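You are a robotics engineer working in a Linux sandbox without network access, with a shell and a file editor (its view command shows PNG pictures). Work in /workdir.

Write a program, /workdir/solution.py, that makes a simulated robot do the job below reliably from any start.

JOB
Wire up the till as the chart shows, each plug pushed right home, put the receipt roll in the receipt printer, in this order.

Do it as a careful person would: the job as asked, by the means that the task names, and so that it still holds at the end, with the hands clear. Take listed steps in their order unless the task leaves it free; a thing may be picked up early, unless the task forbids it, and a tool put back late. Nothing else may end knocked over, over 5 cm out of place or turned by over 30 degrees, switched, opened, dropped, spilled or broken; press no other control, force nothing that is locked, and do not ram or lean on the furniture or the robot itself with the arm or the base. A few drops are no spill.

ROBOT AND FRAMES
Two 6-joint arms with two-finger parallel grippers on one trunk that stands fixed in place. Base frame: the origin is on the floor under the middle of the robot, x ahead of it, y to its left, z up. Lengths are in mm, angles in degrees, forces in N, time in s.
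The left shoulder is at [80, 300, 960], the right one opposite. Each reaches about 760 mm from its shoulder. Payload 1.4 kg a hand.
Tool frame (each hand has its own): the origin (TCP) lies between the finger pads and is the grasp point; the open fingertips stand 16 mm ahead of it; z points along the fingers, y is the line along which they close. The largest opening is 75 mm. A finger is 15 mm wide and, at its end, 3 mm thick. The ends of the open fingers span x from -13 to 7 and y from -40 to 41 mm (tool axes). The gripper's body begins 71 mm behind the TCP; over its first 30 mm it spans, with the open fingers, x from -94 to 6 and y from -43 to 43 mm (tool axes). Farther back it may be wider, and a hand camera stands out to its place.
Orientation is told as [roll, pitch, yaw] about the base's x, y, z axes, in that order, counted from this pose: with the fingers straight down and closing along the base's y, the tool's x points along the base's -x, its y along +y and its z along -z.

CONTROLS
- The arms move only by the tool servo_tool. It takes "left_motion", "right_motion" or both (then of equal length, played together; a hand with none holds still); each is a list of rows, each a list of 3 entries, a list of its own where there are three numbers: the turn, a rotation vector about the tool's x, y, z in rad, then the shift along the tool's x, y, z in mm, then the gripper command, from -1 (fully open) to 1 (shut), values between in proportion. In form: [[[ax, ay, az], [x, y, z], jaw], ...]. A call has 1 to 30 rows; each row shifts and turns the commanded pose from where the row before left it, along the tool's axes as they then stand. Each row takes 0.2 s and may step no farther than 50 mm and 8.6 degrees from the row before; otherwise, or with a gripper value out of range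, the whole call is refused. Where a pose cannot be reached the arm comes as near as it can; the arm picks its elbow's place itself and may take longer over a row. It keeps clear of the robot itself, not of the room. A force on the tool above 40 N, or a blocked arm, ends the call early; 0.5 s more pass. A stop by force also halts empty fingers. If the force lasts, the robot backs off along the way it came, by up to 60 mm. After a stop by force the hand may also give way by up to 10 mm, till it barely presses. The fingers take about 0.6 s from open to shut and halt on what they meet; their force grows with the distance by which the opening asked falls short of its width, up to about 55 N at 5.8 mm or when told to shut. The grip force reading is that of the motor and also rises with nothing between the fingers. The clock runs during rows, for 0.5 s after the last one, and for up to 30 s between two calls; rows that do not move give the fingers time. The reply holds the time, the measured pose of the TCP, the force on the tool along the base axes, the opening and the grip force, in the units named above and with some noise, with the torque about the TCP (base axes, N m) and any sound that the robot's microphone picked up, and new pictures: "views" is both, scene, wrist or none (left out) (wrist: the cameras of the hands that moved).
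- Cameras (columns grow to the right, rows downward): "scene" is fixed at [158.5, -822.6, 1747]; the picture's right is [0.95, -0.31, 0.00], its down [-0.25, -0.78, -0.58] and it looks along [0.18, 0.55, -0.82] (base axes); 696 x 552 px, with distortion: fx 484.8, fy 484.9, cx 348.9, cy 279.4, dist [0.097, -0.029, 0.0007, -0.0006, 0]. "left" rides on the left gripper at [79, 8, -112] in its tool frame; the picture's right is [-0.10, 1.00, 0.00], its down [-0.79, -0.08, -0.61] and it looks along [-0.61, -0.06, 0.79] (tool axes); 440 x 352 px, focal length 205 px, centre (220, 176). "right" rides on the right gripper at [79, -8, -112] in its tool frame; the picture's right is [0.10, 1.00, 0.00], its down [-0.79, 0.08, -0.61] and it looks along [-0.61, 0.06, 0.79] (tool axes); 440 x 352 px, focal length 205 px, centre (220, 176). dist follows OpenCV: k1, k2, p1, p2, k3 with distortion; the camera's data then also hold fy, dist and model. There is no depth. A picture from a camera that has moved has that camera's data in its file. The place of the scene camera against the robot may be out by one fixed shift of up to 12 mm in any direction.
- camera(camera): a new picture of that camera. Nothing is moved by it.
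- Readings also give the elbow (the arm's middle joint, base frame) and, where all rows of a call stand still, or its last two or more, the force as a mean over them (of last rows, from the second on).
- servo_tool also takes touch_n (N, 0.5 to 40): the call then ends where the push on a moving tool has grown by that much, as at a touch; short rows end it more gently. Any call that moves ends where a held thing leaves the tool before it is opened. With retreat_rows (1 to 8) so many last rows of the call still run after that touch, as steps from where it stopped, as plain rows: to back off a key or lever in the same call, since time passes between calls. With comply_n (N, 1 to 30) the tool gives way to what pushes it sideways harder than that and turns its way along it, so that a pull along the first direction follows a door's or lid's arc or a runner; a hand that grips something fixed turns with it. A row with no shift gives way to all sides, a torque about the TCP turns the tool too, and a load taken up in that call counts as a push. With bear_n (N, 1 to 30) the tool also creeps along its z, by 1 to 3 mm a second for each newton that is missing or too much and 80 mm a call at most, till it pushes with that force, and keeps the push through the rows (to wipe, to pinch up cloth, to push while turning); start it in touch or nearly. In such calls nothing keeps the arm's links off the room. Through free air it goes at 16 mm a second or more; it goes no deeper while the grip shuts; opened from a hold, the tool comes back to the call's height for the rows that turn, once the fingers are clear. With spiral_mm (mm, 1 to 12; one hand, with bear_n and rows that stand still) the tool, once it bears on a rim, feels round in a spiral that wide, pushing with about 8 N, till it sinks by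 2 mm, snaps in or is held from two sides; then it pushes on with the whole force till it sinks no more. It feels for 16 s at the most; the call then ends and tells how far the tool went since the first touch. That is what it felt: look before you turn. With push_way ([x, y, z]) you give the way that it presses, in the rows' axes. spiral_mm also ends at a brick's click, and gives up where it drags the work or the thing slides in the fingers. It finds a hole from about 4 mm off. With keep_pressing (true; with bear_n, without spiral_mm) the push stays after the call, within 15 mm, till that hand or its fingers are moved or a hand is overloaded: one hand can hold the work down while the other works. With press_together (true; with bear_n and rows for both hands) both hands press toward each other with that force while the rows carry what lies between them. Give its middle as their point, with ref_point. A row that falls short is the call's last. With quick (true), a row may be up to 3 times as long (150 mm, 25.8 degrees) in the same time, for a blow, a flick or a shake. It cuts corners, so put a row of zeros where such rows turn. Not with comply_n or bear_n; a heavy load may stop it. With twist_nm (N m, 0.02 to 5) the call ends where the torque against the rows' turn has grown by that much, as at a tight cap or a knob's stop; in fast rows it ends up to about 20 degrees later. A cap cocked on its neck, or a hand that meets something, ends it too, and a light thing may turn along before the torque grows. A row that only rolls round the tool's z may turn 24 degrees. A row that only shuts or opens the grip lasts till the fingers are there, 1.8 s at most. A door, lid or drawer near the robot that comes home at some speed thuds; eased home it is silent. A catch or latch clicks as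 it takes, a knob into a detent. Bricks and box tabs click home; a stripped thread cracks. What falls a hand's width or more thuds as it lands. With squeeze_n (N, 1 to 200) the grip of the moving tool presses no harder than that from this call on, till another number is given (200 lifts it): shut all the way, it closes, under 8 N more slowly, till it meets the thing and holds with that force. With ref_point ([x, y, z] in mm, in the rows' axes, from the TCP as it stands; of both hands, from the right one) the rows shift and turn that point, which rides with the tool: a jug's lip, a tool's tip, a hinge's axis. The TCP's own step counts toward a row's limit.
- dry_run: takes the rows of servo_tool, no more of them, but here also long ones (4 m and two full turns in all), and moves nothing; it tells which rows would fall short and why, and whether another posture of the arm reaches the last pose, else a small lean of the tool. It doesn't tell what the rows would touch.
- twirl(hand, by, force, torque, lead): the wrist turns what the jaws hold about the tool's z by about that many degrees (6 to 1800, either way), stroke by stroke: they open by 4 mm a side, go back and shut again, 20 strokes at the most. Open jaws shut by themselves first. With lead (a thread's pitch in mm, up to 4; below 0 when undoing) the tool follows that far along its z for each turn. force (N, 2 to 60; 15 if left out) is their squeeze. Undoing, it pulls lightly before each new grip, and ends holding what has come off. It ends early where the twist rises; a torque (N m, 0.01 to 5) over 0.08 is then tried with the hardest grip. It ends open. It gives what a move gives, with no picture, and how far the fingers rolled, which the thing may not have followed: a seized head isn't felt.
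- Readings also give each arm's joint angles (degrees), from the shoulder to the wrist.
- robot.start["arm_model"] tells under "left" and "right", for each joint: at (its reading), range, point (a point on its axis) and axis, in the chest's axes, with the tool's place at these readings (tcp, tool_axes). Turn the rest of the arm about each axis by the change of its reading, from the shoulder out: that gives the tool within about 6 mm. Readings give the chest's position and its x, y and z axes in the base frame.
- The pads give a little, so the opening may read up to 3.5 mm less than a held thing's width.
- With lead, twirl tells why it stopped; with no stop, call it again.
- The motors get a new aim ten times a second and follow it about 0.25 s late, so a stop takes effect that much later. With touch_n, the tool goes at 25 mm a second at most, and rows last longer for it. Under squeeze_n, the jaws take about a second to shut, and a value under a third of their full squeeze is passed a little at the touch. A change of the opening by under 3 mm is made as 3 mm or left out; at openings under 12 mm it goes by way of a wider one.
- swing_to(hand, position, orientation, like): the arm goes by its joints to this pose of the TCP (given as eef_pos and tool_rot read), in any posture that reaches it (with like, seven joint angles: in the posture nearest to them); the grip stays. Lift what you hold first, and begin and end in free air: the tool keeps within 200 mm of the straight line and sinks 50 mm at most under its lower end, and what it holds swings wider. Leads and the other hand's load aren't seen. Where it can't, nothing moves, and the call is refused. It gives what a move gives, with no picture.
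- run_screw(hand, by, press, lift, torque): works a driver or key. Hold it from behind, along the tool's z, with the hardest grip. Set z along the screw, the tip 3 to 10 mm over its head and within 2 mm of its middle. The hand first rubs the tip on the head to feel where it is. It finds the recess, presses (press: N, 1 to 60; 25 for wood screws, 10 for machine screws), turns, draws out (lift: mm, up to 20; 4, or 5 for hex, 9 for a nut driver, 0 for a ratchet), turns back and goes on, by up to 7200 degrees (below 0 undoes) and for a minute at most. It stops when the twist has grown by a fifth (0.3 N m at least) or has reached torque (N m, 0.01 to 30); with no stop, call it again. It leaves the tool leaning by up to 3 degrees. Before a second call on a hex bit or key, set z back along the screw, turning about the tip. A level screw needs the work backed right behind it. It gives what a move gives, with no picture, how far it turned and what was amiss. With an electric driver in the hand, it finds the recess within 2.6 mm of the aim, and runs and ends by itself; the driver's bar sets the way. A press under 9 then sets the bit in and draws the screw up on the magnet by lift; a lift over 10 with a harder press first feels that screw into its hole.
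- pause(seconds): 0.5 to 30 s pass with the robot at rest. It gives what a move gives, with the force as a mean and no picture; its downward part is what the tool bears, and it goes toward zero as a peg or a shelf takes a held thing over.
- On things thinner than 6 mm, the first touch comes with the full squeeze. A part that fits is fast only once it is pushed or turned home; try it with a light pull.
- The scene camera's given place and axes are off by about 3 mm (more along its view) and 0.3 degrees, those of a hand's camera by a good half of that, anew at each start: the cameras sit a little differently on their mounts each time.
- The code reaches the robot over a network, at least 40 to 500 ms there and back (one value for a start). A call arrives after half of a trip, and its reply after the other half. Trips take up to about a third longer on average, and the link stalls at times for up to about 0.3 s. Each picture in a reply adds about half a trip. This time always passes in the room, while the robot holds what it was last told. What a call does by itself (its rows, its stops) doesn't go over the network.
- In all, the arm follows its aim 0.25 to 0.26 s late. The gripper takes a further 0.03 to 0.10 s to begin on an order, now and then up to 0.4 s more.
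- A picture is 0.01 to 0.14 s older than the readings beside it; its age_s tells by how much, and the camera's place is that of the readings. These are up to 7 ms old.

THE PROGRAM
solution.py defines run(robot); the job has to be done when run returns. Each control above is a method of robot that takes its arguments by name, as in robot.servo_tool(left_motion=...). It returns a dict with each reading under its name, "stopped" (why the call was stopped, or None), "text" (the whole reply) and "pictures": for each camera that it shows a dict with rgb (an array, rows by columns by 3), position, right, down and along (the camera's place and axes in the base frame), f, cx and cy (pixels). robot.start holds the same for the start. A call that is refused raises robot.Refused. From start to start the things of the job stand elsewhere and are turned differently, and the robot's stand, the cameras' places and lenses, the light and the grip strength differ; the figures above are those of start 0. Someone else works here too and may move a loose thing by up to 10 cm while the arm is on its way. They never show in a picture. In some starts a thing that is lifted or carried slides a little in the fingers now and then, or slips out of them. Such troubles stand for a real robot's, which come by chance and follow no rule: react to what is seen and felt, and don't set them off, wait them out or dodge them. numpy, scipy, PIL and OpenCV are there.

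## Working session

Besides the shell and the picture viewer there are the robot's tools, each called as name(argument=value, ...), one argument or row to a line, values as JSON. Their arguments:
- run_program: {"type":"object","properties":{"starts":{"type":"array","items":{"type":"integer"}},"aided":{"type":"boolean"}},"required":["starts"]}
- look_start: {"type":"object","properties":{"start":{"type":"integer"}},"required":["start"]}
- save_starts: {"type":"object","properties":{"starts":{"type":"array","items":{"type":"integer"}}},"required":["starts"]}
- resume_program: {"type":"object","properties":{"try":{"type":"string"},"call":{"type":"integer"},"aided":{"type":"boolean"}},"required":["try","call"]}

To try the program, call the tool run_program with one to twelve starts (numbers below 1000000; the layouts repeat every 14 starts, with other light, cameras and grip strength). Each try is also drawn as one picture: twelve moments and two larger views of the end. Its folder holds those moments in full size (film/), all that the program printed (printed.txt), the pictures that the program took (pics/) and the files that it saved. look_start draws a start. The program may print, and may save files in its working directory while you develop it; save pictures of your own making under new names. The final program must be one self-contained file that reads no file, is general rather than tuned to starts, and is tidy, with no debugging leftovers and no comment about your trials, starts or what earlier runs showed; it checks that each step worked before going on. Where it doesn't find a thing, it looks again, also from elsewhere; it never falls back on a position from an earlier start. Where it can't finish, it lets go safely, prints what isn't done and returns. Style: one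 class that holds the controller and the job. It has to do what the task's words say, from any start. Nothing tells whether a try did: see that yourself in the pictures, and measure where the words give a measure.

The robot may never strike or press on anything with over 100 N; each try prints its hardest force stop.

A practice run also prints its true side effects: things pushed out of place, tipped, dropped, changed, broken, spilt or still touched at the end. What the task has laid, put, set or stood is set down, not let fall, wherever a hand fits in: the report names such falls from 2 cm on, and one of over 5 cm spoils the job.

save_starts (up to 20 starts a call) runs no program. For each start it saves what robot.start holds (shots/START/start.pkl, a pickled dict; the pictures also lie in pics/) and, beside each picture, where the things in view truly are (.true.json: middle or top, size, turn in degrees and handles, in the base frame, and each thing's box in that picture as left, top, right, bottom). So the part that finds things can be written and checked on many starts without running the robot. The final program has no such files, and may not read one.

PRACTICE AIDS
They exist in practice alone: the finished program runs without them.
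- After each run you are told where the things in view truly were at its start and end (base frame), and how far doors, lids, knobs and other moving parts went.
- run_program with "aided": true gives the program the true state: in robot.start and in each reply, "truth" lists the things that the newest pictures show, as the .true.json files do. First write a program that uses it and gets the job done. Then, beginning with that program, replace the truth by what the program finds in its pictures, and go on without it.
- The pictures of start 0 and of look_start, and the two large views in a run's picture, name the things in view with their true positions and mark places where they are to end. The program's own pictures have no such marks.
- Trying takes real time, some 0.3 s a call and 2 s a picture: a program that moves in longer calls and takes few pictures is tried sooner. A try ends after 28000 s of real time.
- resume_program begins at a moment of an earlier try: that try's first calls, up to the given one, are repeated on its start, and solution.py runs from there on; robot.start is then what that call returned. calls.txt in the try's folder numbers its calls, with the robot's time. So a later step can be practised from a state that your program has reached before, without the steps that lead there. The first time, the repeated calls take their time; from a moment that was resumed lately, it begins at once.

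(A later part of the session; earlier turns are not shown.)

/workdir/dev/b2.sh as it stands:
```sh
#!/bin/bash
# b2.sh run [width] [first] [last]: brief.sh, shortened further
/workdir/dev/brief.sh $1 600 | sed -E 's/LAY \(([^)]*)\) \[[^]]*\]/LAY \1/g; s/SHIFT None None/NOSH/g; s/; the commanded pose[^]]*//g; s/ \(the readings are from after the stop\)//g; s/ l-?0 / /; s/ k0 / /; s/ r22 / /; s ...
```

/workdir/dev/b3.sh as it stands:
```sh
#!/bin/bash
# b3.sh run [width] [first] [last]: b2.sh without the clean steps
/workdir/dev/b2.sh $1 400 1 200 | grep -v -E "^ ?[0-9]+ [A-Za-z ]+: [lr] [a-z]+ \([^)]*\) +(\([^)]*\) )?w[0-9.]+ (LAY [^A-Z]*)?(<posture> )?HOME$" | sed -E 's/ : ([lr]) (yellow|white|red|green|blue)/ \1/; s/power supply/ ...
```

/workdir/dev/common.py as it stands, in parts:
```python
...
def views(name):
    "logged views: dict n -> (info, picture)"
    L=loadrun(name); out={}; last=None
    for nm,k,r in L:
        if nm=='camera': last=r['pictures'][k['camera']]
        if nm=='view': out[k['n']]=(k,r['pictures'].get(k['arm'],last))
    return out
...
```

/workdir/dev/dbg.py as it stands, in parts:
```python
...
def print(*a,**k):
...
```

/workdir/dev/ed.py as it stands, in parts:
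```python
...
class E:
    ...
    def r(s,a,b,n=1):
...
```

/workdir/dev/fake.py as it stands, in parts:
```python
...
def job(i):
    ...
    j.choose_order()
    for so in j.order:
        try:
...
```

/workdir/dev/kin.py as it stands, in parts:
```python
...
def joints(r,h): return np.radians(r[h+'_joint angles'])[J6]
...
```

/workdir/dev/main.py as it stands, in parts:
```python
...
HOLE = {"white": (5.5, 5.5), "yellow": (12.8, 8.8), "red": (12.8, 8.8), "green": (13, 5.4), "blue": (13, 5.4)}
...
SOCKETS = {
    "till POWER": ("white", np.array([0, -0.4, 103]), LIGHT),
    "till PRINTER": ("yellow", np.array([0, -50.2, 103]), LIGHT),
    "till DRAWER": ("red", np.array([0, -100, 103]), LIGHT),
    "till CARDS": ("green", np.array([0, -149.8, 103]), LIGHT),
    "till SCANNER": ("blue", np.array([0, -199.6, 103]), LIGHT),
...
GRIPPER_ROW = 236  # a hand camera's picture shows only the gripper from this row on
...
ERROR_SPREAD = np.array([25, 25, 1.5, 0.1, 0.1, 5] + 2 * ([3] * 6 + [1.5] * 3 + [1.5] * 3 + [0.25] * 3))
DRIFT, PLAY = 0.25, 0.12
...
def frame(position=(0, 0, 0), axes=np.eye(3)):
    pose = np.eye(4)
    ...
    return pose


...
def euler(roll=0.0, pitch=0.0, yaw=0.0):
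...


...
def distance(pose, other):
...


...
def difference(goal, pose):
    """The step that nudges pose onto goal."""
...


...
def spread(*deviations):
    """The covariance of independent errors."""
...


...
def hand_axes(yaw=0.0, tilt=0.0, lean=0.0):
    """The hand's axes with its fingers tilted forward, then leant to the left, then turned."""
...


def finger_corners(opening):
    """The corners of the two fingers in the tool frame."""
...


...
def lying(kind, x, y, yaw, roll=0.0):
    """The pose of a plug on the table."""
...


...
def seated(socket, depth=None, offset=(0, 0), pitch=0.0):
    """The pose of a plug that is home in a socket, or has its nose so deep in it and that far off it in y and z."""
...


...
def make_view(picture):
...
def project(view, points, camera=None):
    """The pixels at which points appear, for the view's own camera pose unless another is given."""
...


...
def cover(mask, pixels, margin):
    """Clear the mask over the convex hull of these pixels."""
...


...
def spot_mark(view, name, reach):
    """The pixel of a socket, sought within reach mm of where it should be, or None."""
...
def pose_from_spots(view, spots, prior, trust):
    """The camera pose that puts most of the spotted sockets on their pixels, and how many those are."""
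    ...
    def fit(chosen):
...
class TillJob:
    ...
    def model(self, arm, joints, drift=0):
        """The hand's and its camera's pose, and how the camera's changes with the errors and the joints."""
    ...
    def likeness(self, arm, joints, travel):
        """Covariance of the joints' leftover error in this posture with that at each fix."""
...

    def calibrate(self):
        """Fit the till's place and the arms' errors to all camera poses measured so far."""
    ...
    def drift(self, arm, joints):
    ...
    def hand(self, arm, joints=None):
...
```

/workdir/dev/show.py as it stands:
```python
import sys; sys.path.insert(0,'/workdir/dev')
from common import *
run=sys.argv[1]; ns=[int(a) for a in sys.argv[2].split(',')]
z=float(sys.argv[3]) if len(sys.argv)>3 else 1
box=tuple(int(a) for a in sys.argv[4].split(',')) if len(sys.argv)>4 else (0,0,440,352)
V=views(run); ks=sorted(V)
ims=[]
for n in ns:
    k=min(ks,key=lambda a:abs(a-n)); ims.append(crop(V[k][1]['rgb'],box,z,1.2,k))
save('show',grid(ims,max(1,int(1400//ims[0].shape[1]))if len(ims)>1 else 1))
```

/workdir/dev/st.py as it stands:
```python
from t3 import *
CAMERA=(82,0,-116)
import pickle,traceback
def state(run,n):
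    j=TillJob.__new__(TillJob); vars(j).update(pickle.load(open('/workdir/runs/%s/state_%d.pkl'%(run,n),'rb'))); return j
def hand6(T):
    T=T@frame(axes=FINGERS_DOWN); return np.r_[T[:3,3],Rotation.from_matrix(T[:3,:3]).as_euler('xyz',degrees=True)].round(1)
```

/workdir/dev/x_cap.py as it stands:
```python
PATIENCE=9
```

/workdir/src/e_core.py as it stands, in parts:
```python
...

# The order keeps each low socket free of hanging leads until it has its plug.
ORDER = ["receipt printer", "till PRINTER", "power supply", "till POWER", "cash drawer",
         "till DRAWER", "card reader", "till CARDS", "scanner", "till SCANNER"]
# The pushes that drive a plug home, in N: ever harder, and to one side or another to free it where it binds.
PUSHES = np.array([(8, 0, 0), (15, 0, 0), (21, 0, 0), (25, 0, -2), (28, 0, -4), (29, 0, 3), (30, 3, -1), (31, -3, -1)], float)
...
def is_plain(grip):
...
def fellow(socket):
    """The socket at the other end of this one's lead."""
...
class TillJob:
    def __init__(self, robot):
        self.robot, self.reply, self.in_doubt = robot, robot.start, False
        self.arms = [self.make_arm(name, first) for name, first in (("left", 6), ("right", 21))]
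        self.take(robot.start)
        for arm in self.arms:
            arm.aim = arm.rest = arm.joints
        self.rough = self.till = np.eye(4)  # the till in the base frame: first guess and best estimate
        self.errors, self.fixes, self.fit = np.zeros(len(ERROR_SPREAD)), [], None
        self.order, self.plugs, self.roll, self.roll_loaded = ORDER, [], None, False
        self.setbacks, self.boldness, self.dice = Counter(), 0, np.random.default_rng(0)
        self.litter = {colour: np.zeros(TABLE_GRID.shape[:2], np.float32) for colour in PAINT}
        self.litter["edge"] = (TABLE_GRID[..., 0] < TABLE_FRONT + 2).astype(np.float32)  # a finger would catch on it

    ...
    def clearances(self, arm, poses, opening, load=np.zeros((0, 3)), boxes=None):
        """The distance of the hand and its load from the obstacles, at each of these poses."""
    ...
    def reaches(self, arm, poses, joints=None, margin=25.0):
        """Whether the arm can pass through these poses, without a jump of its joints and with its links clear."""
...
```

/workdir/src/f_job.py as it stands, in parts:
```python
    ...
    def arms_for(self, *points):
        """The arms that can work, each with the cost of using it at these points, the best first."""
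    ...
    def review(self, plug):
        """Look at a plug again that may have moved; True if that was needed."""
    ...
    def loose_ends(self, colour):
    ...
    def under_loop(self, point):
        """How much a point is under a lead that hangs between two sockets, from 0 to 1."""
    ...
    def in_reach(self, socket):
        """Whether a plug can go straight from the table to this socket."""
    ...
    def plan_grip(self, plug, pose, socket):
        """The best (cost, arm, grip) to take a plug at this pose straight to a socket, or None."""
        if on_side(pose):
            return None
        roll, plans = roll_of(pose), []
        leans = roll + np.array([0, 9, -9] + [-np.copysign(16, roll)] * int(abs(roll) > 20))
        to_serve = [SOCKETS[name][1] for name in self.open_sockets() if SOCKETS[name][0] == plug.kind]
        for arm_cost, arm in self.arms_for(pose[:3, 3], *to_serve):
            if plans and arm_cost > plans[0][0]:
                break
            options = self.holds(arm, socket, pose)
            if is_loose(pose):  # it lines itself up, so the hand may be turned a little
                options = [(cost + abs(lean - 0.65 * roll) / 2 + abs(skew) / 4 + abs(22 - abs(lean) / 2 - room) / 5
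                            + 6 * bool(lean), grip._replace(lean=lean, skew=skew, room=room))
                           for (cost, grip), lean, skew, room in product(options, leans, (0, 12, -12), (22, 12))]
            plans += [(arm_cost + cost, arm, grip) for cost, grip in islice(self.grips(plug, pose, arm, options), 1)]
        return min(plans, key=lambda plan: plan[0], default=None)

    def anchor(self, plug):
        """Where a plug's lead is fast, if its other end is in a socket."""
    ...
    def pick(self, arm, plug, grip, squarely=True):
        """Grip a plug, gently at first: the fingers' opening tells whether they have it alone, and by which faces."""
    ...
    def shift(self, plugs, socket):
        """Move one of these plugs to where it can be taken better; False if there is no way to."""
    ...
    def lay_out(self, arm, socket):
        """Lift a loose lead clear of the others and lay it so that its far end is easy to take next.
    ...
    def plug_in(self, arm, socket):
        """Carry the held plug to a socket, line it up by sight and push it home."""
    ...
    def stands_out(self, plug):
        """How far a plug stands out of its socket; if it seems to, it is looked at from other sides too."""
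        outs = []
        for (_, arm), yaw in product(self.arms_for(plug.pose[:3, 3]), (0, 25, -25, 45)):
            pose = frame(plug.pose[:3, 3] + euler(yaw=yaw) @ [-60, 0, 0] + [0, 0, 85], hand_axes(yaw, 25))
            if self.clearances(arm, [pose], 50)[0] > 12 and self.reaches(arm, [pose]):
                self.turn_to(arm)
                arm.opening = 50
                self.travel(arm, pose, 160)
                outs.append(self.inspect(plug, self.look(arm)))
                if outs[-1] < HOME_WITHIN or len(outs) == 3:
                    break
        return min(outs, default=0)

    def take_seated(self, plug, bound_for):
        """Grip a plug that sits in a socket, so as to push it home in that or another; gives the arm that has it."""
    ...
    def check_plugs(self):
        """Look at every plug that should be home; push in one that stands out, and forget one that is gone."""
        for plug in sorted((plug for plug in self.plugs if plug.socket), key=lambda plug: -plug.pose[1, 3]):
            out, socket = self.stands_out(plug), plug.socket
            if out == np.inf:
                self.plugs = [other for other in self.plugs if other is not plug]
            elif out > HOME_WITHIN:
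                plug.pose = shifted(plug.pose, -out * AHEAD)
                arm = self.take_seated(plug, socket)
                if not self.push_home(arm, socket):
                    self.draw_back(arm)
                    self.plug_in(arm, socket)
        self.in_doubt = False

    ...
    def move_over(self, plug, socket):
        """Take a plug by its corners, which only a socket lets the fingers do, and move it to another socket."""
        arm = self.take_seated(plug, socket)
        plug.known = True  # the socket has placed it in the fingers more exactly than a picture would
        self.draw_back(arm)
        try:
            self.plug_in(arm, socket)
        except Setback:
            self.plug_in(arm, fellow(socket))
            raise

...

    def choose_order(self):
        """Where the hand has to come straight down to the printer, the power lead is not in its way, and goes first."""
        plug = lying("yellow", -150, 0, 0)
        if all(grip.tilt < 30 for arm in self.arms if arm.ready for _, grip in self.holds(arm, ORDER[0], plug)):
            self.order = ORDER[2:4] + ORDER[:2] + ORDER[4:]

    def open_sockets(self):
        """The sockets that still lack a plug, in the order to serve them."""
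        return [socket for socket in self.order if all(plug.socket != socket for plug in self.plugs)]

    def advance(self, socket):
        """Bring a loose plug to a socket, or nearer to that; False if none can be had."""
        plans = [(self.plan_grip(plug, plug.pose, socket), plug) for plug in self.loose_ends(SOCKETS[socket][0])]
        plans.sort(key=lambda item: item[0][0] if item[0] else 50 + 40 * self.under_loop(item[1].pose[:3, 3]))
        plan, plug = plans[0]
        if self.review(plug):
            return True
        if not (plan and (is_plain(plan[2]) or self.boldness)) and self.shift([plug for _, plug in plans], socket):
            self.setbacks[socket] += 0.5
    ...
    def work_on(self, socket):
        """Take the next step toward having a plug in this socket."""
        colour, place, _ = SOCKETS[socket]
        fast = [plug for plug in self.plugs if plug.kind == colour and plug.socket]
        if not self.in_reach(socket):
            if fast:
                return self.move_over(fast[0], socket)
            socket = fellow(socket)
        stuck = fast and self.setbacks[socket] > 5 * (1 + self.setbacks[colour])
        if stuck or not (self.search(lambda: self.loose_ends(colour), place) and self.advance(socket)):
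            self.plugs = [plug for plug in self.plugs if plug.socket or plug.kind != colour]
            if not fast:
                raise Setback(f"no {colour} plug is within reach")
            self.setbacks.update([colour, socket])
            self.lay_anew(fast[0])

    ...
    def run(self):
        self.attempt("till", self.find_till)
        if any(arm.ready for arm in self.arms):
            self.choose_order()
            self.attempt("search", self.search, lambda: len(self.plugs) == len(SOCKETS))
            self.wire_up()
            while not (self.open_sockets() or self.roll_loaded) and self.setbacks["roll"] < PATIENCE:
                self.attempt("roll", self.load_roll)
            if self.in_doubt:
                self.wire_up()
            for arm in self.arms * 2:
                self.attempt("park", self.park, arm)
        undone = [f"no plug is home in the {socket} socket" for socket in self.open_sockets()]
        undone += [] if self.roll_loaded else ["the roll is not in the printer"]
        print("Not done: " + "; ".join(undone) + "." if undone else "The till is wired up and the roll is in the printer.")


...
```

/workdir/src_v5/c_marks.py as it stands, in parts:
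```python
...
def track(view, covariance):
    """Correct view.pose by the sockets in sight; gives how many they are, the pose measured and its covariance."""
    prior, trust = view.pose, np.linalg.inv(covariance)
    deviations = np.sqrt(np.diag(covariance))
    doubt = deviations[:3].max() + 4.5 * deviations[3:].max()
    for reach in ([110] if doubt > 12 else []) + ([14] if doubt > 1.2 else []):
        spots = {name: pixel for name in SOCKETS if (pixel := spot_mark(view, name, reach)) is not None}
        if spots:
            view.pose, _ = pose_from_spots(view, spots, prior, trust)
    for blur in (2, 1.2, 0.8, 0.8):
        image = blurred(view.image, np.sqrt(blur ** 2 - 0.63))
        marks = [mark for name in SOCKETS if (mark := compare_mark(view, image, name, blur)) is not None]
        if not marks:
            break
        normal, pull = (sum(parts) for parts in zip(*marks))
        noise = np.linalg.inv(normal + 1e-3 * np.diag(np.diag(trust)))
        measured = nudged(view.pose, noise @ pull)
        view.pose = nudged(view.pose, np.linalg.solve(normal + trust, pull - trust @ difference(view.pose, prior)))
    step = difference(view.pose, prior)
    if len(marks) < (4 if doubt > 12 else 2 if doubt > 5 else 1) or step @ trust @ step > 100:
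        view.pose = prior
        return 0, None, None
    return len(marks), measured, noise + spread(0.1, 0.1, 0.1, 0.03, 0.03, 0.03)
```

```bash
cd /workdir/dev; cat > m9c.py <<'EOF'
from st import *
import main
j=state('034_start9',107); V=views('034_start9'); arm=j.arms[0]
j.fixes=j.fixes[:10]; j.calibrate(); j.calibrate(); print(j.errors.round(1))
for n in (16,34,36,38,47):
    d,pic=V[n]; arm.joints=d['joints']; arm.travel=d['travel']; arm.width=d['width']
    v=make_view(pic); v.hand,v.pose,be,bj=j.model(arm,arm.joints,j.drift(arm,arm.joints)); v.free[GRIPPER_ROW:]=0
    for f in finger_corners(d['width']): cover(v.free,project(v,f,d['nominal']),3)
    C=(be*ERROR_SPREAD**2)@be.T+(DRIFT**2+PLAY**2)*bj@bj.T+spread(.3,.3,.3,.1,.1,.1)
    sh=(be*ERROR_SPREAD**2)@j.fit.by_errors.T+bj@j.fit.by_joints.T*np.repeat(j.likeness(arm,arm.joints,arm.travel),6); C-=sh@j.fit.trust@sh.T
    dv=np.sqrt(np.diag(C)); print(n,dv.round(2),'doubt',dv[:3].max()+4.5*dv[3:].max())
    for reach in (14,26):
        spots={k:p for k in SOCKETS if (p:=spot_mark(v,k,reach)) is not None}
        if spots:
            P,c=pose_from_spots(v,spots,v.pose,np.linalg.inv(C)); s=difference(P,v.pose); print('  ',reach,list(spots),c,s.round(1),s@np.linalg.inv(C)@s)
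EOF
OMP_NUM_THREADS=1 python m9c.py
```

```text
[-38.    1.1   1.7   0.    0.    5.1  -1.6   2.2  -2.7   6.6   1.2   1.5   0.3  -0.2  -1.9   0.4   0.4   1.6   0.2   0.1  -0.    1.2  -0.6   0.6   0.2  -0.5   4.   -0.1   0.2   0.2  -0.3   0.3  -0.1
  -0.    0.1   0. ]
16 [2.24 1.82 1.34 0.41 0.51 0.43] doubt 4.520594851601121
   26 ['receipt printer'] 1 [-2.7 -3.7 -1.4 -0.9  0.8 -0.7] 12.071094121924675
34 [2.39 1.72 1.14 0.35 0.5  0.41] doubt 4.634731432379805
   26 ['receipt printer'] 1 [-3.9 -6.5 -0.5 -0.8  0.7 -1.1] 23.929016433516278
36 [2.22 1.66 1.17 0.35 0.5  0.41] doubt 4.468892604840306
   26 ['receipt printer'] 1 [-3.7 -4.9 -1.6 -0.8  0.9 -0.9] 17.148824325705704
38 [2.11 1.46 1.1  0.32 0.49 0.4 ] doubt 4.316159004684394
47 [2.4  1.77 1.2  0.34 0.5  0.41] doubt 4.644541904728003
   26 ['receipt printer'] 1 [-3.6 -6.6 -0.  -0.8  0.7 -1. ] 22.134205151475253
```

```bash
cd /workdir; cat > /tmp/e2.py <<'EOF'
import sys; sys.path.insert(0,'/workdir/dev')
from ed import E
with E('src/c_marks.py') as e:
    e.r("for reach in ([110] if doubt > 12 else []) + ([14] if doubt > 1.2 else []):",
        "for reach in ([110] if doubt > 12 else []) + ([26 if doubt > 3 else 14] if doubt > 1.2 else []):")
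with E('src/e_core.py') as e:
    e.r('''# The order keeps each low socket free of hanging leads until it has its plug.
ORDER = ["receipt printer", "till PRINTER", "power supply", "till POWER", "cash drawer",
         "till DRAWER", "card reader", "till CARDS", "scanner", "till SCANNER"]
''','''ORDER = ["yellow", "white", "red", "green", "blue"]  # it keeps each low socket free of hanging leads until it has its plug
''')
    e.r("= ORDER, [], None, False","= list(ORDER), [], None, False")
with E('src/f_job.py') as e:
    e.d('choose_order','''
    def choose_order(self):
        """Change the order of the leads where the arms stand awkwardly to the devices."""
        holds = [self.holds(arm, "receipt printer", lying("yellow", -150, 0, 0)) for arm in self.arms if arm.ready]
        if all(grip.tilt < 30 for _, grip in sum(holds, [])):
            self.order[:2] = "white", "yellow"  # a hand that comes straight down passes inside the white loop
        if not self.in_reach("scanner"):
            self.order[3:] = "blue", "green"  # that leaves a socket free for a stopover
''')
    e.d('open_sockets','''
    def open_sockets(self):
        """The sockets that still lack a plug, in the order to serve them: lead by lead, and the lower one first."""
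        sockets = set(SOCKETS) - {plug.socket for plug in self.plugs}
        return sorted(sockets, key=lambda name: (self.order.index(SOCKETS[name][0]), SOCKETS[name][1][2]))

    def stopover(self, socket):
        """The nearest free socket of the same shape, where a plug can be taken afresh for one that is out of reach."""
        colour, place, _ = SOCKETS[socket]
        alike = [name for name in self.open_sockets() if HOLE[SOCKETS[name][0]] == HOLE[colour] and self.in_reach(name)]
        return min(alike, key=lambda name: np.linalg.norm(SOCKETS[name][1] - place), default=None)
''')
    e.d('advance','''
    def advance(self, socket, target):
        """Bring a loose plug for a socket to the target socket, or nearer to that; False if none can be had."""
        plans = [(self.plan_grip(plug, plug.pose, target), plug) for plug in self.loose_ends(SOCKETS[socket][0])]
        plans.sort(key=lambda item: item[0][0] if item[0] else 50 + 40 * self.under_loop(item[1].pose[:3, 3]))
        plan, plug = plans[0]
        if self.review(plug):
            return True
        if not (plan and (is_plain(plan[2]) or self.boldness)) and self.shift([plug for _, plug in plans], target):
            self.setbacks[socket] += 0.5
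            return True
        if plan:
            _, arm, grip = plan
            self.pick(arm, plug, grip)
            self.plug_in(arm, self.lay_out(arm, target) if self.anchor(plug) is None else target)
        return bool(plan)
''')
    e.r('''        fast = [plug for plug in self.plugs if plug.kind == colour and plug.socket]
        if not self.in_reach(socket):
            if fast:
                return self.move_over(fast[0], socket)
            socket = fellow(socket)
''','''        fast, target = [plug for plug in self.plugs if plug.kind == colour and plug.socket], socket
        if not self.in_reach(socket):
            target = self.stopover(socket) if fast else fellow(socket)
            if len(fast) == 2 or not target:
                return self.move_over(min(fast, key=lambda plug: distance(plug.pose, seated(socket))), socket)
''')
    e.r("self.advance(socket)):","self.advance(socket, target)):")
    e.r('''        arm = self.take_seated(plug, socket)
        plug.known = True''','''        origin, arm = plug.socket, self.take_seated(plug, socket)
        plug.known = True''')
    e.r("            self.plug_in(arm, fellow(socket))\n","            self.plug_in(arm, origin)\n")
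    e.r('''        outs = []
        for (_, arm), yaw in product(self.arms_for(plug.pose[:3, 3]), (0, 25, -25, 45)):
            pose = frame(plug.pose[:3, 3] + euler(yaw=yaw) @ [-60, 0, 0] + [0, 0, 85], hand_axes(yaw, 25))
''','''        outs, place = [], plug.pose[:3, 3]
        for (_, arm), (yaw, tilt) in product(self.arms_for(place), ((0, 25), (25, 25), (-25, 25), (45, 25), (-45, 40))):
            pose = frame(place + euler(yaw=yaw) @ [-60, 0, 0] + [0, 0, 85], hand_axes(yaw, tilt))
''')
    e.r('''        undone = [f"no plug is home in the {socket} socket" for socket in self.open_sockets()]
''','''        wired = [plug.socket for plug in self.plugs if plug.socket and SOCKETS[plug.socket][0] == plug.kind]
        undone = [f"the {socket} socket lacks its plug" for socket in SOCKETS if socket not in wired]
''')
EOF
python /tmp/e2.py; sed -i 's/    for so in j.order:/    for so in j.open_sockets():/' dev/fake.py; ./build.sh x_cap.py; cd dev; cat > r9.py <<'EOF'
from fake import *
j=job(9)
for so in SOCKETS:
  place=seated(so)[:3,3]; ok=[]
  for arm,(yaw,tilt) in product(j.arms,((0, 25), (25, 25), (-25, 25), (45, 25), (-45, 40))):
    pose = frame(place + euler(yaw=yaw) @ [-60, 0, 0] + [0, 0, 85], hand_axes(yaw, tilt))
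    if j.clearances(arm, [pose], 50)[0] > 12 and j.reaches(arm, [pose]): ok.append(arm.name[0]+str(yaw))
  print(so,ok)
EOF
OMP_NUM_THREADS=1 python r9.py & OMP_NUM_THREADS=1 timeout 500 python fake.py 9 | cut -c1-200; wait
```

```text
till POWER ['l0', 'l25', 'l-25', 'l45', 'l-45']
till PRINTER ['l0', 'l25', 'l-25', 'l45', 'l-45']
till DRAWER ['l0', 'l25', 'l-25', 'l45', 'l-45']
till CARDS ['l0', 'l25', 'l-25', 'l-45']
till SCANNER ['l0', 'l-25', 'l-45']
power supply ['l0', 'l25', 'l-25', 'l45', 'l-45']
receipt printer ['l0', 'l25', 'l-25', 'l45', 'l-45']
cash drawer ['l0', 'l25', 'l-25', 'l45', 'l-45']
card reader ['l-25', 'l-45']
scanner ['l-45']
power supply 1 l(t14 s-15 ) [z421 y0] >-135,-16
till POWER 2 l(k-12 ) |
receipt printer 3 l(t27 s-10 ) [z421 y-0] >-135,-121
till PRINTER 3 l |
cash drawer 6 l(t48.5 k12 s-10 ) [z421 y-50] >-185,-383
till DRAWER 7 l |
scanner 23 l(t50 k20 r14 s-45 ) SHIFT l [z396 y-50] >-185,-423 l NOLAY l(t55 l-30 ) NOLAY
till SCANNER 23
card reader 42 l(k12 ) [z400 y-45] >-110,-40
till CARDS 43 l(t20 k-12 s-13 ) |
9 43
```

run_program(
  starts=[9,23,37,51],
  aided=true,
)

```text
start 9: the program ran to its end; ended at 1630 s after 552 calls; force stops 0; side effects: none; picture: runs/035_start9/film.png
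truly, at the start (base frame, mm): white lead middle [303.0, 418.0, 744.0]; white plug middle [393.0, 269.0, 746.0], turned -146.0 degrees; white plug middle [222.0, 572.0, 746.0], turned 30.0 degrees; yellow lead middle [284.0, 453.0, 743.0]; yellow plug middle [433.0, 362.0, 747.0], turned -122.0 degrees; yellow plug middle [136.0, 546.0, 747.0], turned 55.0 degrees; red lead middle [571.0, 170.0, 743.0]; red plug middle [447.0, 295.0, 747.0], turned 45.0 degrees; red plug middle [694.0, 46.0, 747.0], turned -135.0 degrees; green lead middle [472.0, 138.0, 743.0]; green plug middle [339.0, 250.0, 745.0], turned 50.0 degrees; green plug middle [605.0, 27.0, 745.0], turned -130.0 degrees; blue lead middle [573.0, 72.0, 743.0]; blue plug middle [471.0, 214.0, 745.0], turned 34.0 degrees; blue plug middle [664.0, -74.0, 745.0], turned -146.0 degrees; receipt roll middle [159.0, 619.0, 769.0], turned 45.0 degrees
truly, at the end (base frame, mm): white lead middle [282.0, 446.0, 789.0]; white plug middle [243.0, 575.0, 770.0], turned -44.0 degrees; white plug middle [409.0, 409.0, 843.0], turned -45.0 degrees; yellow lead middle [317.0, 384.0, 800.0]; yellow plug middle [446.0, 375.0, 843.0], turned -45.0 degrees; yellow plug middle [318.0, 503.0, 780.0], turned -45.0 degrees; red lead middle [438.0, 252.0, 791.0]; red plug middle [481.0, 340.0, 843.0], turned -45.0 degrees; red plug middle [524.0, 297.0, 780.0], turned -45.0 degrees; green lead middle [485.0, 171.0, 753.0]; green plug middle [373.0, 267.0, 745.0], turned 58.0 degrees; green plug middle [625.0, 193.0, 780.0], turned -45.0 degrees; blue lead middle [573.0, 151.0, 783.0]; blue plug middle [702.0, 116.0, 780.0], turned -45.0 degrees; blue plug middle [550.0, 267.0, 842.0], turned -44.0 degrees; receipt roll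 middle [159.0, 619.0, 769.0], turned 45.0 degrees
Not done: the till CARDS socket lacks its plug; the roll is not in the printer.

start 23: the program ran to its end; ended at 1479 s after 496 calls; force stops 1, the hardest at 40 N; side effects: none; picture: runs/035_start23/film.png
truly, at the start (base frame, mm): white lead middle [303.0, 418.0, 744.0]; white plug middle [393.0, 269.0, 746.0], turned -146.0 degrees; white plug middle [222.0, 572.0, 746.0], turned 30.0 degrees; yellow lead middle [284.0, 453.0, 743.0]; yellow plug middle [433.0, 362.0, 747.0], turned -122.0 degrees; yellow plug middle [136.0, 546.0, 747.0], turned 55.0 degrees; red lead middle [571.0, 170.0, 743.0]; red plug middle [447.0, 295.0, 747.0], turned 45.0 degrees; red plug middle [694.0, 46.0, 747.0], turned -135.0 degrees; green lead middle [472.0, 138.0, 743.0]; green plug middle [339.0, 250.0, 745.0], turned 50.0 degrees; green plug middle [605.0, 27.0, 745.0], turned -130.0 degrees; blue lead middle [573.0, 72.0, 743.0]; blue plug middle [471.0, 214.0, 745.0], turned 34.0 degrees; blue plug middle [664.0, -74.0, 745.0], turned -146.0 degrees; receipt roll middle [159.0, 619.0, 769.0], turned 45.0 degrees
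truly, at the end (base frame, mm): white lead middle [283.0, 446.0, 789.0]; white plug middle [243.0, 575.0, 770.0], turned -44.0 degrees; white plug middle [409.0, 409.0, 843.0], turned -46.0 degrees; yellow lead middle [317.0, 384.0, 799.0]; yellow plug middle [446.0, 375.0, 843.0], turned -45.0 degrees; yellow plug middle [318.0, 502.0, 780.0], turned -45.0 degrees; red lead middle [435.0, 255.0, 789.0]; red plug middle [481.0, 340.0, 843.0], turned -45.0 degrees; red plug middle [523.0, 297.0, 780.0], turned -45.0 degrees; green lead middle [457.0, 183.0, 785.0]; green plug middle [516.0, 40.0, 748.0], turned -131.0 degrees; green plug middle [515.0, 303.0, 843.0], turned -45.0 degrees; blue lead middle [568.0, 145.0, 798.0]; blue plug middle [551.0, 267.0, 843.0], turned -44.0 degrees; blue plug middle [702.0, 116.0, 779.0], turned -45.0 degrees; receipt roll middle [159.0, 619.0, 769.0], turned 45.0 degrees
Not done: the card reader socket lacks its plug; the roll is not in the printer.

start 37: the program ran to its end; ended at 2059 s after 704 calls; force stops 3, the hardest at 40 N; side effects: none; picture: runs/035_start37/film.png
truly, at the start (base frame, mm): white lead middle [303.0, 418.0, 744.0]; white plug middle [393.0, 269.0, 746.0], turned -146.0 degrees; yellow lead middle [284.0, 453.0, 743.0]; yellow plug middle [433.0, 362.0, 747.0], turned -122.0 degrees; yellow plug middle [136.0, 546.0, 747.0], turned 55.0 degrees; red lead middle [571.0, 170.0, 743.0]; red plug middle [447.0, 295.0, 747.0], turned 45.0 degrees; red plug middle [694.0, 46.0, 747.0], turned -135.0 degrees; green lead middle [472.0, 138.0, 743.0]; green plug middle [339.0, 250.0, 745.0], turned 50.0 degrees; green plug middle [605.0, 27.0, 745.0], turned -130.0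 degrees; blue lead middle [573.0, 72.0, 743.0]; blue plug middle [471.0, 214.0, 745.0], turned 34.0 degrees; blue plug middle [664.0, -74.0, 745.0], turned -146.0 degrees; receipt roll middle [159.0, 619.0, 769.0], turned 45.0 degrees
truly, at the end (base frame, mm): white lead middle [281.0, 445.0, 790.0]; white plug middle [243.0, 575.0, 770.0], turned -44.0 degrees; white plug middle [408.0, 409.0, 843.0], turned -46.0 degrees; yellow lead middle [317.0, 385.0, 800.0]; yellow plug middle [446.0, 375.0, 843.0], turned -45.0 degrees; yellow plug middle [318.0, 502.0, 780.0], turned -45.0 degrees; red lead middle [430.0, 261.0, 792.0]; red plug middle [481.0, 340.0, 843.0], turned -45.0 degrees; red plug middle [523.0, 297.0, 780.0], turned -45.0 degrees; green lead middle [501.0, 197.0, 798.0]; green plug middle [625.0, 193.0, 780.0], turned -45.0 degrees; green plug middle [515.0, 303.0, 843.0], turned -45.0 degrees; blue lead middle [586.0, 152.0, 785.0]; blue plug middle [550.0, 268.0, 843.0], turned -45.0 degrees; blue plug middle [702.0, 116.0, 780.0], turned -47.0 degrees; receipt roll middle [159.0, 619.0, 769.0], turned 45.0 degrees
Not done: the scanner socket lacks its plug; the roll is not in the printer.

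start 51: the program ran to its end; ended at 1909 s after 658 calls; force stops 0; side effects: till lead blue a is still touched; picture: runs/035_start51/film.png
truly, at the start (base frame, mm): white lead middle [303.0, 418.0, 744.0]; white plug middle [393.0, 269.0, 746.0], turned -146.0 degrees; white plug middle [222.0, 572.0, 746.0], turned 30.0 degrees; yellow lead middle [284.0, 453.0, 743.0]; yellow plug middle [433.0, 362.0, 747.0], turned -122.0 degrees; yellow plug middle [136.0, 546.0, 747.0], turned 55.0 degrees; red lead middle [571.0, 170.0, 743.0]; red plug middle [447.0, 295.0, 747.0], turned 45.0 degrees; red plug middle [694.0, 46.0, 747.0], turned -135.0 degrees; green lead middle [472.0, 138.0, 743.0]; green plug middle [339.0, 250.0, 745.0], turned 50.0 degrees; green plug middle [605.0, 27.0, 745.0], turned -130.0 degrees; blue lead middle [573.0, 72.0, 743.0]; blue plug middle [471.0, 214.0, 745.0], turned 34.0 degrees; blue plug middle [664.0, -74.0, 745.0], turned -146.0 degrees; receipt roll middle [159.0, 619.0, 769.0], turned 45.0 degrees
truly, at the end (base frame, mm): white lead middle [282.0, 446.0, 790.0]; white plug middle [243.0, 575.0, 770.0], turned -44.0 degrees; white plug middle [409.0, 409.0, 843.0], turned -46.0 degrees; yellow lead middle [317.0, 385.0, 800.0]; yellow plug middle [446.0, 375.0, 843.0], turned -45.0 degrees; yellow plug middle [318.0, 502.0, 780.0], turned -45.0 degrees; red lead middle [450.0, 244.0, 790.0]; red plug middle [481.0, 340.0, 843.0], turned -45.0 degrees; red plug middle [524.0, 297.0, 780.0], turned -45.0 degrees; green lead middle [500.0, 197.0, 798.0]; green plug middle [624.0, 194.0, 780.0], turned -47.0 degrees; green plug middle [515.0, 303.0, 843.0], turned -45.0 degrees; blue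 lead middle [333.0, -603.0, 777.0]; blue plug middle [269.0, -596.0, 910.0], turned 149.0 degrees; blue plug middle [340.0, -606.0, 602.0], turned -21.0 degrees; receipt roll middle [159.0, 619.0, 769.0], turned 45.0 degrees
Not done: the till SCANNER socket lacks its plug; the scanner socket lacks its plug; the roll is not in the printer.
```

```bash
cd /workdir; for s in 9 23 37 51; do dev/b3.sh 035_start$s 200 1 45 | awk '/scanner|SCANNER|^ *[0-9]+ cr|CARDS|END|check/'; echo; done
```

```text
 199 scanner l (-177 -523/-102) (t50 r14 s-45) w1.4
 214 scanner l (-192 -402/-96)  w15.8 LAY -166 -433/-70 HOME SH(-183 -390/-86)
 244 scanner l (-158 -420/-86) (t35 s0 u6.05) w15.6
 285 scanner l (-16 -305 40/0) (t55 l-30 s-7) w18.7 <pop'> out 3.12 0.70 HOME
 328 cr l (-140 -400/-86) (t43 k12 s-10) w15.8 LAY -110 -40/70 HOME SH(-195 -246/-163)
 357 CARDS l (-126 -36/77) (t0 k180 s0 u6.05) w16.1 SH(-195 -255/174)
 371 CARDS l (-220 -225/144) (t20 k180 s0 u6.05) w15.8 SH(-195 -266/175)
 386 CARDS l (-218 -236/145) (t35 k180 r12 s0) SB lies tipped SH(-195 -270/175)
 388 CARDS l (-215 -240/145)P-11 (t20 k180 r12 s0) w16.1 SH(-195 -250/178)
 403 CARDS l (-219 -250/148) (t20 k180 s0 u6.05) w15.8 SH(-195 -263/175)
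 419 CARDS l (-211 -233/145) (t0 k180 s0) w16.1 SH(-195 -273/178)
 433 CARDS l (-221 -243/148) (t20 k180 s0 u6.05) SB lies tipped
 435 CARDS l (-16 -305 40/0)  w16.1 <pop'> LAY -110 -40/70 HOME out 2.68 0.52
 487 check l (-18 -415 40/0) (t48.5 l-30 s-3) w18.7 <blocked> <blocked> <blocked> M <pop'> HOME SH(-195 -255/-167)
 525 CARDS l (-142 -75/103) (t35 k200 s0) SB lies tipped SH(-195 -262/-163)
 527 CARDS l (-142 -82 3/107)P-11 (t20 l10 k180 s0) SB lies tipped
 552 END 1629.70 real 1018 cpu 275 {'scanner': 1, 'CARDS': 9, 'green': 1}

 201 scanner l (-177 -523/-103) (t50 r14 s-45) w0.0 SH(-83 -272/51)
 218 scanner l (-108 -182/81) (t0 k180 s0) w16.2 SH(-102 -259/40)
 233 scanner l (-77 -259/70) (t0 k180 s0) w16.0 SH(-96 -248/31)
 249 scanner l (-96 -248/61) (t20 k-20 s0) w16.0
 293 scanner l (-132 -401/-57) (t43 r12 s-3) SB lies tipped NOSH
 295 scanner l (-16 -200 103/0) (t43 s-7) w16.2 <pop'> LAY -166 -433/-70 HOME
 365 scanner l (-16 -305 40/0) (t55 l-30 s-7) w18.9 <pop'> out 5.06 0.71 HOME out 2.10 0.87
 410 check l (-18 -415 40/0) (t48.5 l-30 s-3) w18.7 <blocked> <blocked> <blocked> <blocked> M <pop'> HOME
 451 cr l (-156 -399/-98) (t43 k12 s-3) w15.8 LAY -185 -373/-70 HOME SH(-195 -359/-109) -35.00
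 483 cr l (-197 -329/-79)R-86 (t0 l18 k-20 s0) w10.1 SB there is no place for < 40 N> SB stopped ( 40 N
 496 cr l (-16 -150 103/0) (t35 s-3) SB a pose is out of reach SB a pose is out of reach SB a pose is out of reach SB a pose is out of reach SB a pose is out of reach SB a pose is out of reach SB a po
 496 END 1478.50 real 869 cpu 196 {'scanner': 5, 'blue': 1, 'cr': 10, 'green': 1, 'check': 9, 'park': 2}

 204 scanner l (-176 -521/-107) (t50 r14 s-45) w0.0 SH(-85 -271/48)
 223 scanner l (-110 -181/78) (t0 k180 s0) w15.9 SH(-81 -255/39)
 238 scanner l (-81 -255/69) (t20 k-20 s0) w15.9
 255 scanner l (-79 -249/60) (t20 k-12 s-13) w15.9 LAY -185 24/70 HOME SH(-195 -177/-172)
 289 scanner l (-196 33/98) (t20 l-10 k160 s0) w15.9 SH(-195 -255/-165)
 304 scanner l (-215 -165/135) (t0 k180 r12 s0) w15.9
 319 scanner l (-204 -253/-177) (t27 k12 r12 s-10) w15.9 M HOME
 359 scanner l (-16 -305 40/0) (t55 l-30 s-3) w18.9 <pop'> out 2.69 0.74 HOME OUT SH(-94 -358/-6)
 403 scanner l (-44 -418/-96)R-32 (t50 k20 r14 s-45) w1.5 <pop'> SH(-70 -358/-63)
 434 scanner l (-57 -358/27) (t35 l-10 k-20 r12 s0) w15.9
 447 scanner l (-16 -200 103/0) (t35 s-7) w16.2 <pop'> LAY -185 -373/-70 HOME
 493 scanner l (-163 -419/-98) (t43 r12 s-3) w15.6 <blocked (outside)> <blocked (outside)> M M SB did not go into the cr socket
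 558 scanner l (-196 -381/-106)P5 (t43 s1) w15.9 HOME
 586 scanner l (-16 -305 40/0) (t55 l-30 s-7) w18.9 <pop'> HOME OUT SH(-88 -339/-94)
 630 scanner l (-38 -309/-94)R-38 (t35 k20 r12 s0) SB has moved
 704 END 2058.40 real 1141 cpu 203 {'scanner': 9, 'blue': 1}

 200 scanner l (-178 -521/-99) (t50 r14 s-45) w1.2
 215 scanner l (-224 -382/-135) (t43 r12 s-10) w15.8 LAY -150 -442/-70 HOME SH(-195 -410/-129) -35.00
 243 scanner r (-134 -410/111)R-87 (t0 l-34 k-20 r12 s0) SB missed
 259 scanner l (-121 -422/-87) (t48.5 s-3) SB lies tipped NOSH
 262 scanner l (-16 -200 103/0)  w16.0 <pop'> LAY -166 -433/-70 HOME
 308 scanner l (-150 -432/-84) (t43 s-7) SB lies tipped SH(-195 -397/-120) 145.00
 310 scanner r (-153 -427/-90)R87 (t0 l34 s0) SB missed SH(-193 -393/-110) 145.00
 327 scanner r (-143 -423/-80)R88 (t0 l-34 k160 r12 s0) w10.4 SB there is no place for <pop'> OUT SB no blue plug is within reach SB no blue plug is within reach SB no blue plug is within reach SB no 
 541 cr l (-132 -374/-81)  w15.8 LAY -110 -414/-70 HOME NOSH
 570 cr l (-16 -150 103/0) (t27 s-13) w16.0 <pop'> LAY -185 -373/-70 HOME
 658 END 1908.40 real 1112 cpu 181 {'scanner': 9, 'blue': 1, 'SCANNER': 9, 'cr': 1, 'green': 1}
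```

```bash
cd /workdir; grep -n -E "^ (48[3-9]|49[0-9]) " runs/035_start23/dbg.txt | cut -c1-220 | head -24; grep -E "^ (32[7-9]|3[3-5][0-9]) " runs/035_start51/dbg.txt | cut -c1-200 | head -24; cd dev; cat > r9.py <<'EOF'
from st import *
for run,n in (('035_start23',496),):
    j=state(run,n)
    for a in j.arms: print(a.name,a.joints.round(),a.aim.round(),hand6(j.hand(a)),a.held and a.held.kind,a.width)
    print(j.arms[0].limits)
EOF
OMP_NUM_THREADS=1 python r9.py; cd ..; grep -l -E "WORK check|out [a-zA-Z ]+ inf" runs/0{17,21,23,24,27}_*/dbg.txt
```

```text
319: 483   look l marks 2 [-202.1 -306.0 171.5 0.0 -20.2 -75.4] corr [0.2 -0.0 0.3]
320: 483   table g(-197 -329 5 / -79)R-861.0 roll (-37 340 31 / -0)
321: 483 SHIFT (-195 -359 6 / -109) -35.00
322: 483 WORK card reader : l green (-197 -329 5 / -79)R-86 (t0 l18 k-20 r22 s0 u0)
323: 485   look l marks 1 [-197.3 -309.8 99.1 18.2 -1.1 -99.4] corr [-1.7 -1.8 1.2]
324: 488   look l marks 1 [-201.4 -331.7 40.4 17.9 0.3 -99.7] corr [0.9 0.8 -0.9]
325: 491   picked w 10.10 prior [5.6 -0.0 -10.6 90.0 -43.5 -0.0]
326: 491 SETBACK card reader : there is no place for a green plug [10.1, 3.5]
327: 496 !! ['stopped in row 7 (left hand): the force on the tool passed its limit at 40 N (the readings are from after the stop); the commanded pose is now the measured one']
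328: 496 SETBACK card reader : the arm was stopped (stopped in row 7 (left hand): the force on the tool passed its limit at 40 N (the readings are from after the stop); the commanded pose is now the measured one) [2.2, 3
329: 496 SHIFT None None
330: 496 WORK card reader : l green (-16 -150 103 / 0) (t35 l0 k0 r22 s-3 u0)
331: 496 SETBACK card reader : a pose is out of reach [2.2, 3.5]
332: 496 SETBACK card reader : a pose is out of reach [2.2, 3.5]
333: 496 SETBACK card reader : a pose is out of reach [2.2, 3.5]
334: 496 SETBACK card reader : a pose is out of reach [2.2, 3.5]
335: 496 SETBACK card reader : a pose is out of reach [2.2, 3.5]
336: 496 SETBACK card reader : a pose is out of reach [2.2, 3.5]
337: 496 SETBACK check : a pose is out of reach [2.2, 3.5]
338: 496 SETBACK check : a pose is out of reach [2.2, 3.5]
339: 496 SETBACK check : a pose is out of reach [2.2, 3.5]
340: 496 SETBACK check : a pose is out of reach [2.2, 3.5]
341: 496 SETBACK check : a pose is out of reach [2.2, 3.5]
342: 496 SETBACK check : a pose is out of reach [2.2, 3.5]
 327   look l marks 2 [-175.3 -352.6 165.2 0.0 -19.2 -73.8] corr [-1.0 1.3 0.1]
 327   table b(-143 -423 8 / -80)R881.0 g(-135 -352 6 / -108)1.0 g(-180 -62 6 / 95)0.4? roll (-39 338 31 / 1)
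 327 SHIFT (-193 -393 6 / -110) 145.00
 327 WORK scanner : r blue (-143 -423 8 / -80)R88 (t0 l-34 k160 r12 s0 u0)
 330   look r marks 1 [-151.6 -450.3 106.9 -36.2 0.3 79.8] corr [0.2 -0.2 0.7]
 334   look r marks 2 [-151.2 -419.3 41.6 -34.1 0.1 79.9] corr [-0.4 0.2 -0.7]
 339   picked w 10.40 prior [10.0 0.0 -11.9 -90.0 54.5 -180.0]
 339 SETBACK scanner : there is no place for a blue plug [3.6, 10.4]
 340 !! ['heard: pop']
 343   look l marks 2 [-168.4 -353.2 166.9 -0.0 -19.8 -73.1] corr [0.3 0.5 1.2]
 343   table g(-132 -375 5 / -81)1.0 g(-180 -62 6 / 95)0.4? roll (-39 338 31 / 1)
 345   look l marks 2 [-76.5 234.2 112.5 -0.0 -24.6 0.3] corr [0.2 0.4 0.0]
 345   out power supply 1.61 0.97
 347   look l marks 4 [-75.2 131.0 125.9 -0.0 -24.9 0.4] corr [0.2 0.2 0.2]
 347   out receipt printer -0.52 1.00
 349   look l marks 8 [-77.5 -0.8 186.0 0.4 -24.8 -0.4] corr [-0.2 -0.1 0.4]
 349   out till POWER -0.20 1.00
 351   look l marks 8 [-77.4 -49.7 185.8 0.4 -24.9 -0.5] corr [-0.1 -0.1 0.4]
 351   out till PRINTER -0.24 1.00
 353   look l marks 8 [-77.9 -101.0 186.4 0.3 -24.8 -0.8] corr [-0.1 -0.2 0.3]
 353   out till DRAWER -0.32 1.00
 355   look l marks 7 [-74.0 -160.1 125.0 -0.1 -25.3 0.0] corr [-0.3 0.0 0.2]
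 355   out cash drawer -0.25 1.00
 357   look l marks 8 [-77.4 -198.9 188.3 0.2 -25.1 -0.4] corr [0.0 -0.0 0.4]
left [ 35.  68.  30.  69.  86. -62.] [ 35.  68.  30.  69.  86. -62.] [-207.1 -350.1   92.1    3.2   -5.2 -140.4] None 2.2
right [-49.  27.  81.  73.  91. -52.] [-48.  27.  81.  73.  91. -52.] [-824.1 -600.7  198.9    0.3    0.7  -46.5] None 3.5
[[-148.  -88.   10.  -88.    2. -118.]
 [ 173.  118.  175.   88.  178.  118.]]
runs/021_start143/dbg.txt
runs/023_start162/dbg.txt
```

```bash
cd /workdir; for r in 021_start143 023_start162; do echo $r; grep -E "WORK check|out [a-zA-Z ]+ (inf|[2-9]\.)|pop" runs/$r/dbg.txt | cut -c1-120 | head -8; done; cat runs/02[347]_*/dbg.txt | awk '$2=="out"{v=$(NF-1); if(v=="inf")v=99; b=int(v*2+20)/2-10; h[b]++} END{for(k in h) print k,h[k]}' | sort -n | paste -s; grep -h -E "out scanner" runs/03[2-5]_*/dbg.txt | awk '{printf "%s/%s ", $(NF-1),$NF}'
```

```text
021_start143
 119 !! ['heard: pop']
 123   out receipt printer 2.90 0.82
 125   out till PRINTER inf 0.15
 127   out till PRINTER inf 0.05
 130   out till PRINTER inf 0.16
 415   out receipt printer 2.11 1.00
023_start162
 219   out till POWER inf 0.39
-1.5 10	-1 123	-0.5 286	0 155	0.5 49	1 23	1.5 6	2 3	3 1	99 1
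0.98/0.73 0.97/0.69 -0.63/0.70 -0.63/0.69 0.69/0.80 -0.35/0.80 -0.01/0.63 0.38/0.76 -0.10/0.75 0.39/0.75 0.50/0.76 -1.06/0.76 1.37/0.74 1.15/0.73 -0.39/0.68 -0.43/0.77 5.06/0.71 2.10/0.87 0.19/0.62 2.69/0.74 inf/0.21 -0.64/0.71 inf/0.29 3.12/0.70 0.15/0.94 2.68/0.52 -0.17/0.81 0.29/0.94 
```

```bash
cd /workdir/dev; cat > r9.py <<'EOF'
from fake import *
j=job(9)
for so in ('scanner',):
  place=seated(so)[:3,3]; arm=j.arms[0]
  for back,up in ((60,85),(60,60),(80,85)):
   print(back,up,[(yaw,tilt) for yaw,tilt in product((-15,-30,-45,-60,-75),(10,25,40,50)) if j.clearances(arm,[pose:=frame(place + euler(yaw=yaw) @ [-back, 0, 0] + [0, 0, up], hand_axes(yaw, tilt))],50)[0]>12 and j.reaches(arm,[pose])])
EOF
OMP_NUM_THREADS=1 python r9.py; cd ..;  grep -B1 -E "out scanner" runs/035_start37/dbg.txt | cut -c1-100; OMP_NUM_THREADS=1 python dev/show.py 035_start37 $(grep -E "out scanner" runs/035_start37/dbg.txt | awk '{print $1}' | paste -sd,)
```

```text
60 85 [(-30, 50), (-45, 40), (-45, 50), (-60, 40), (-60, 50), (-75, 40), (-75, 50)]
60 60 [(-30, 40), (-30, 50), (-45, 40), (-45, 50), (-60, 40), (-60, 50), (-75, 40), (-75, 50)]
80 85 [(-30, 40), (-30, 50), (-45, 40), (-45, 50), (-60, 40), (-60, 50), (-75, 40), (-75, 50)]
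 385   look l marks 2 [-41.5 -402.7 78.3 -43.2 -45.1 34.3] corr [1.9 1.9 -3.8]
 385   out scanner 2.69 0.74
--
 401   look l marks 2 [-59.0 -377.3 135.4 -0.5 -41.2 -45.0] corr [-3.0 -3.6 4.1]
 401   out scanner inf 0.21
--
 612   look l marks 2 [-45.0 -403.6 78.3 -42.8 -45.4 34.0] corr [1.6 1.6 -3.2]
 612   out scanner -0.64 0.71
--
 628   look l marks 2 [-59.5 -372.2 128.1 -0.2 -39.9 -45.1] corr [-2.5 -2.2 1.3]
 628   out scanner inf 0.29
```

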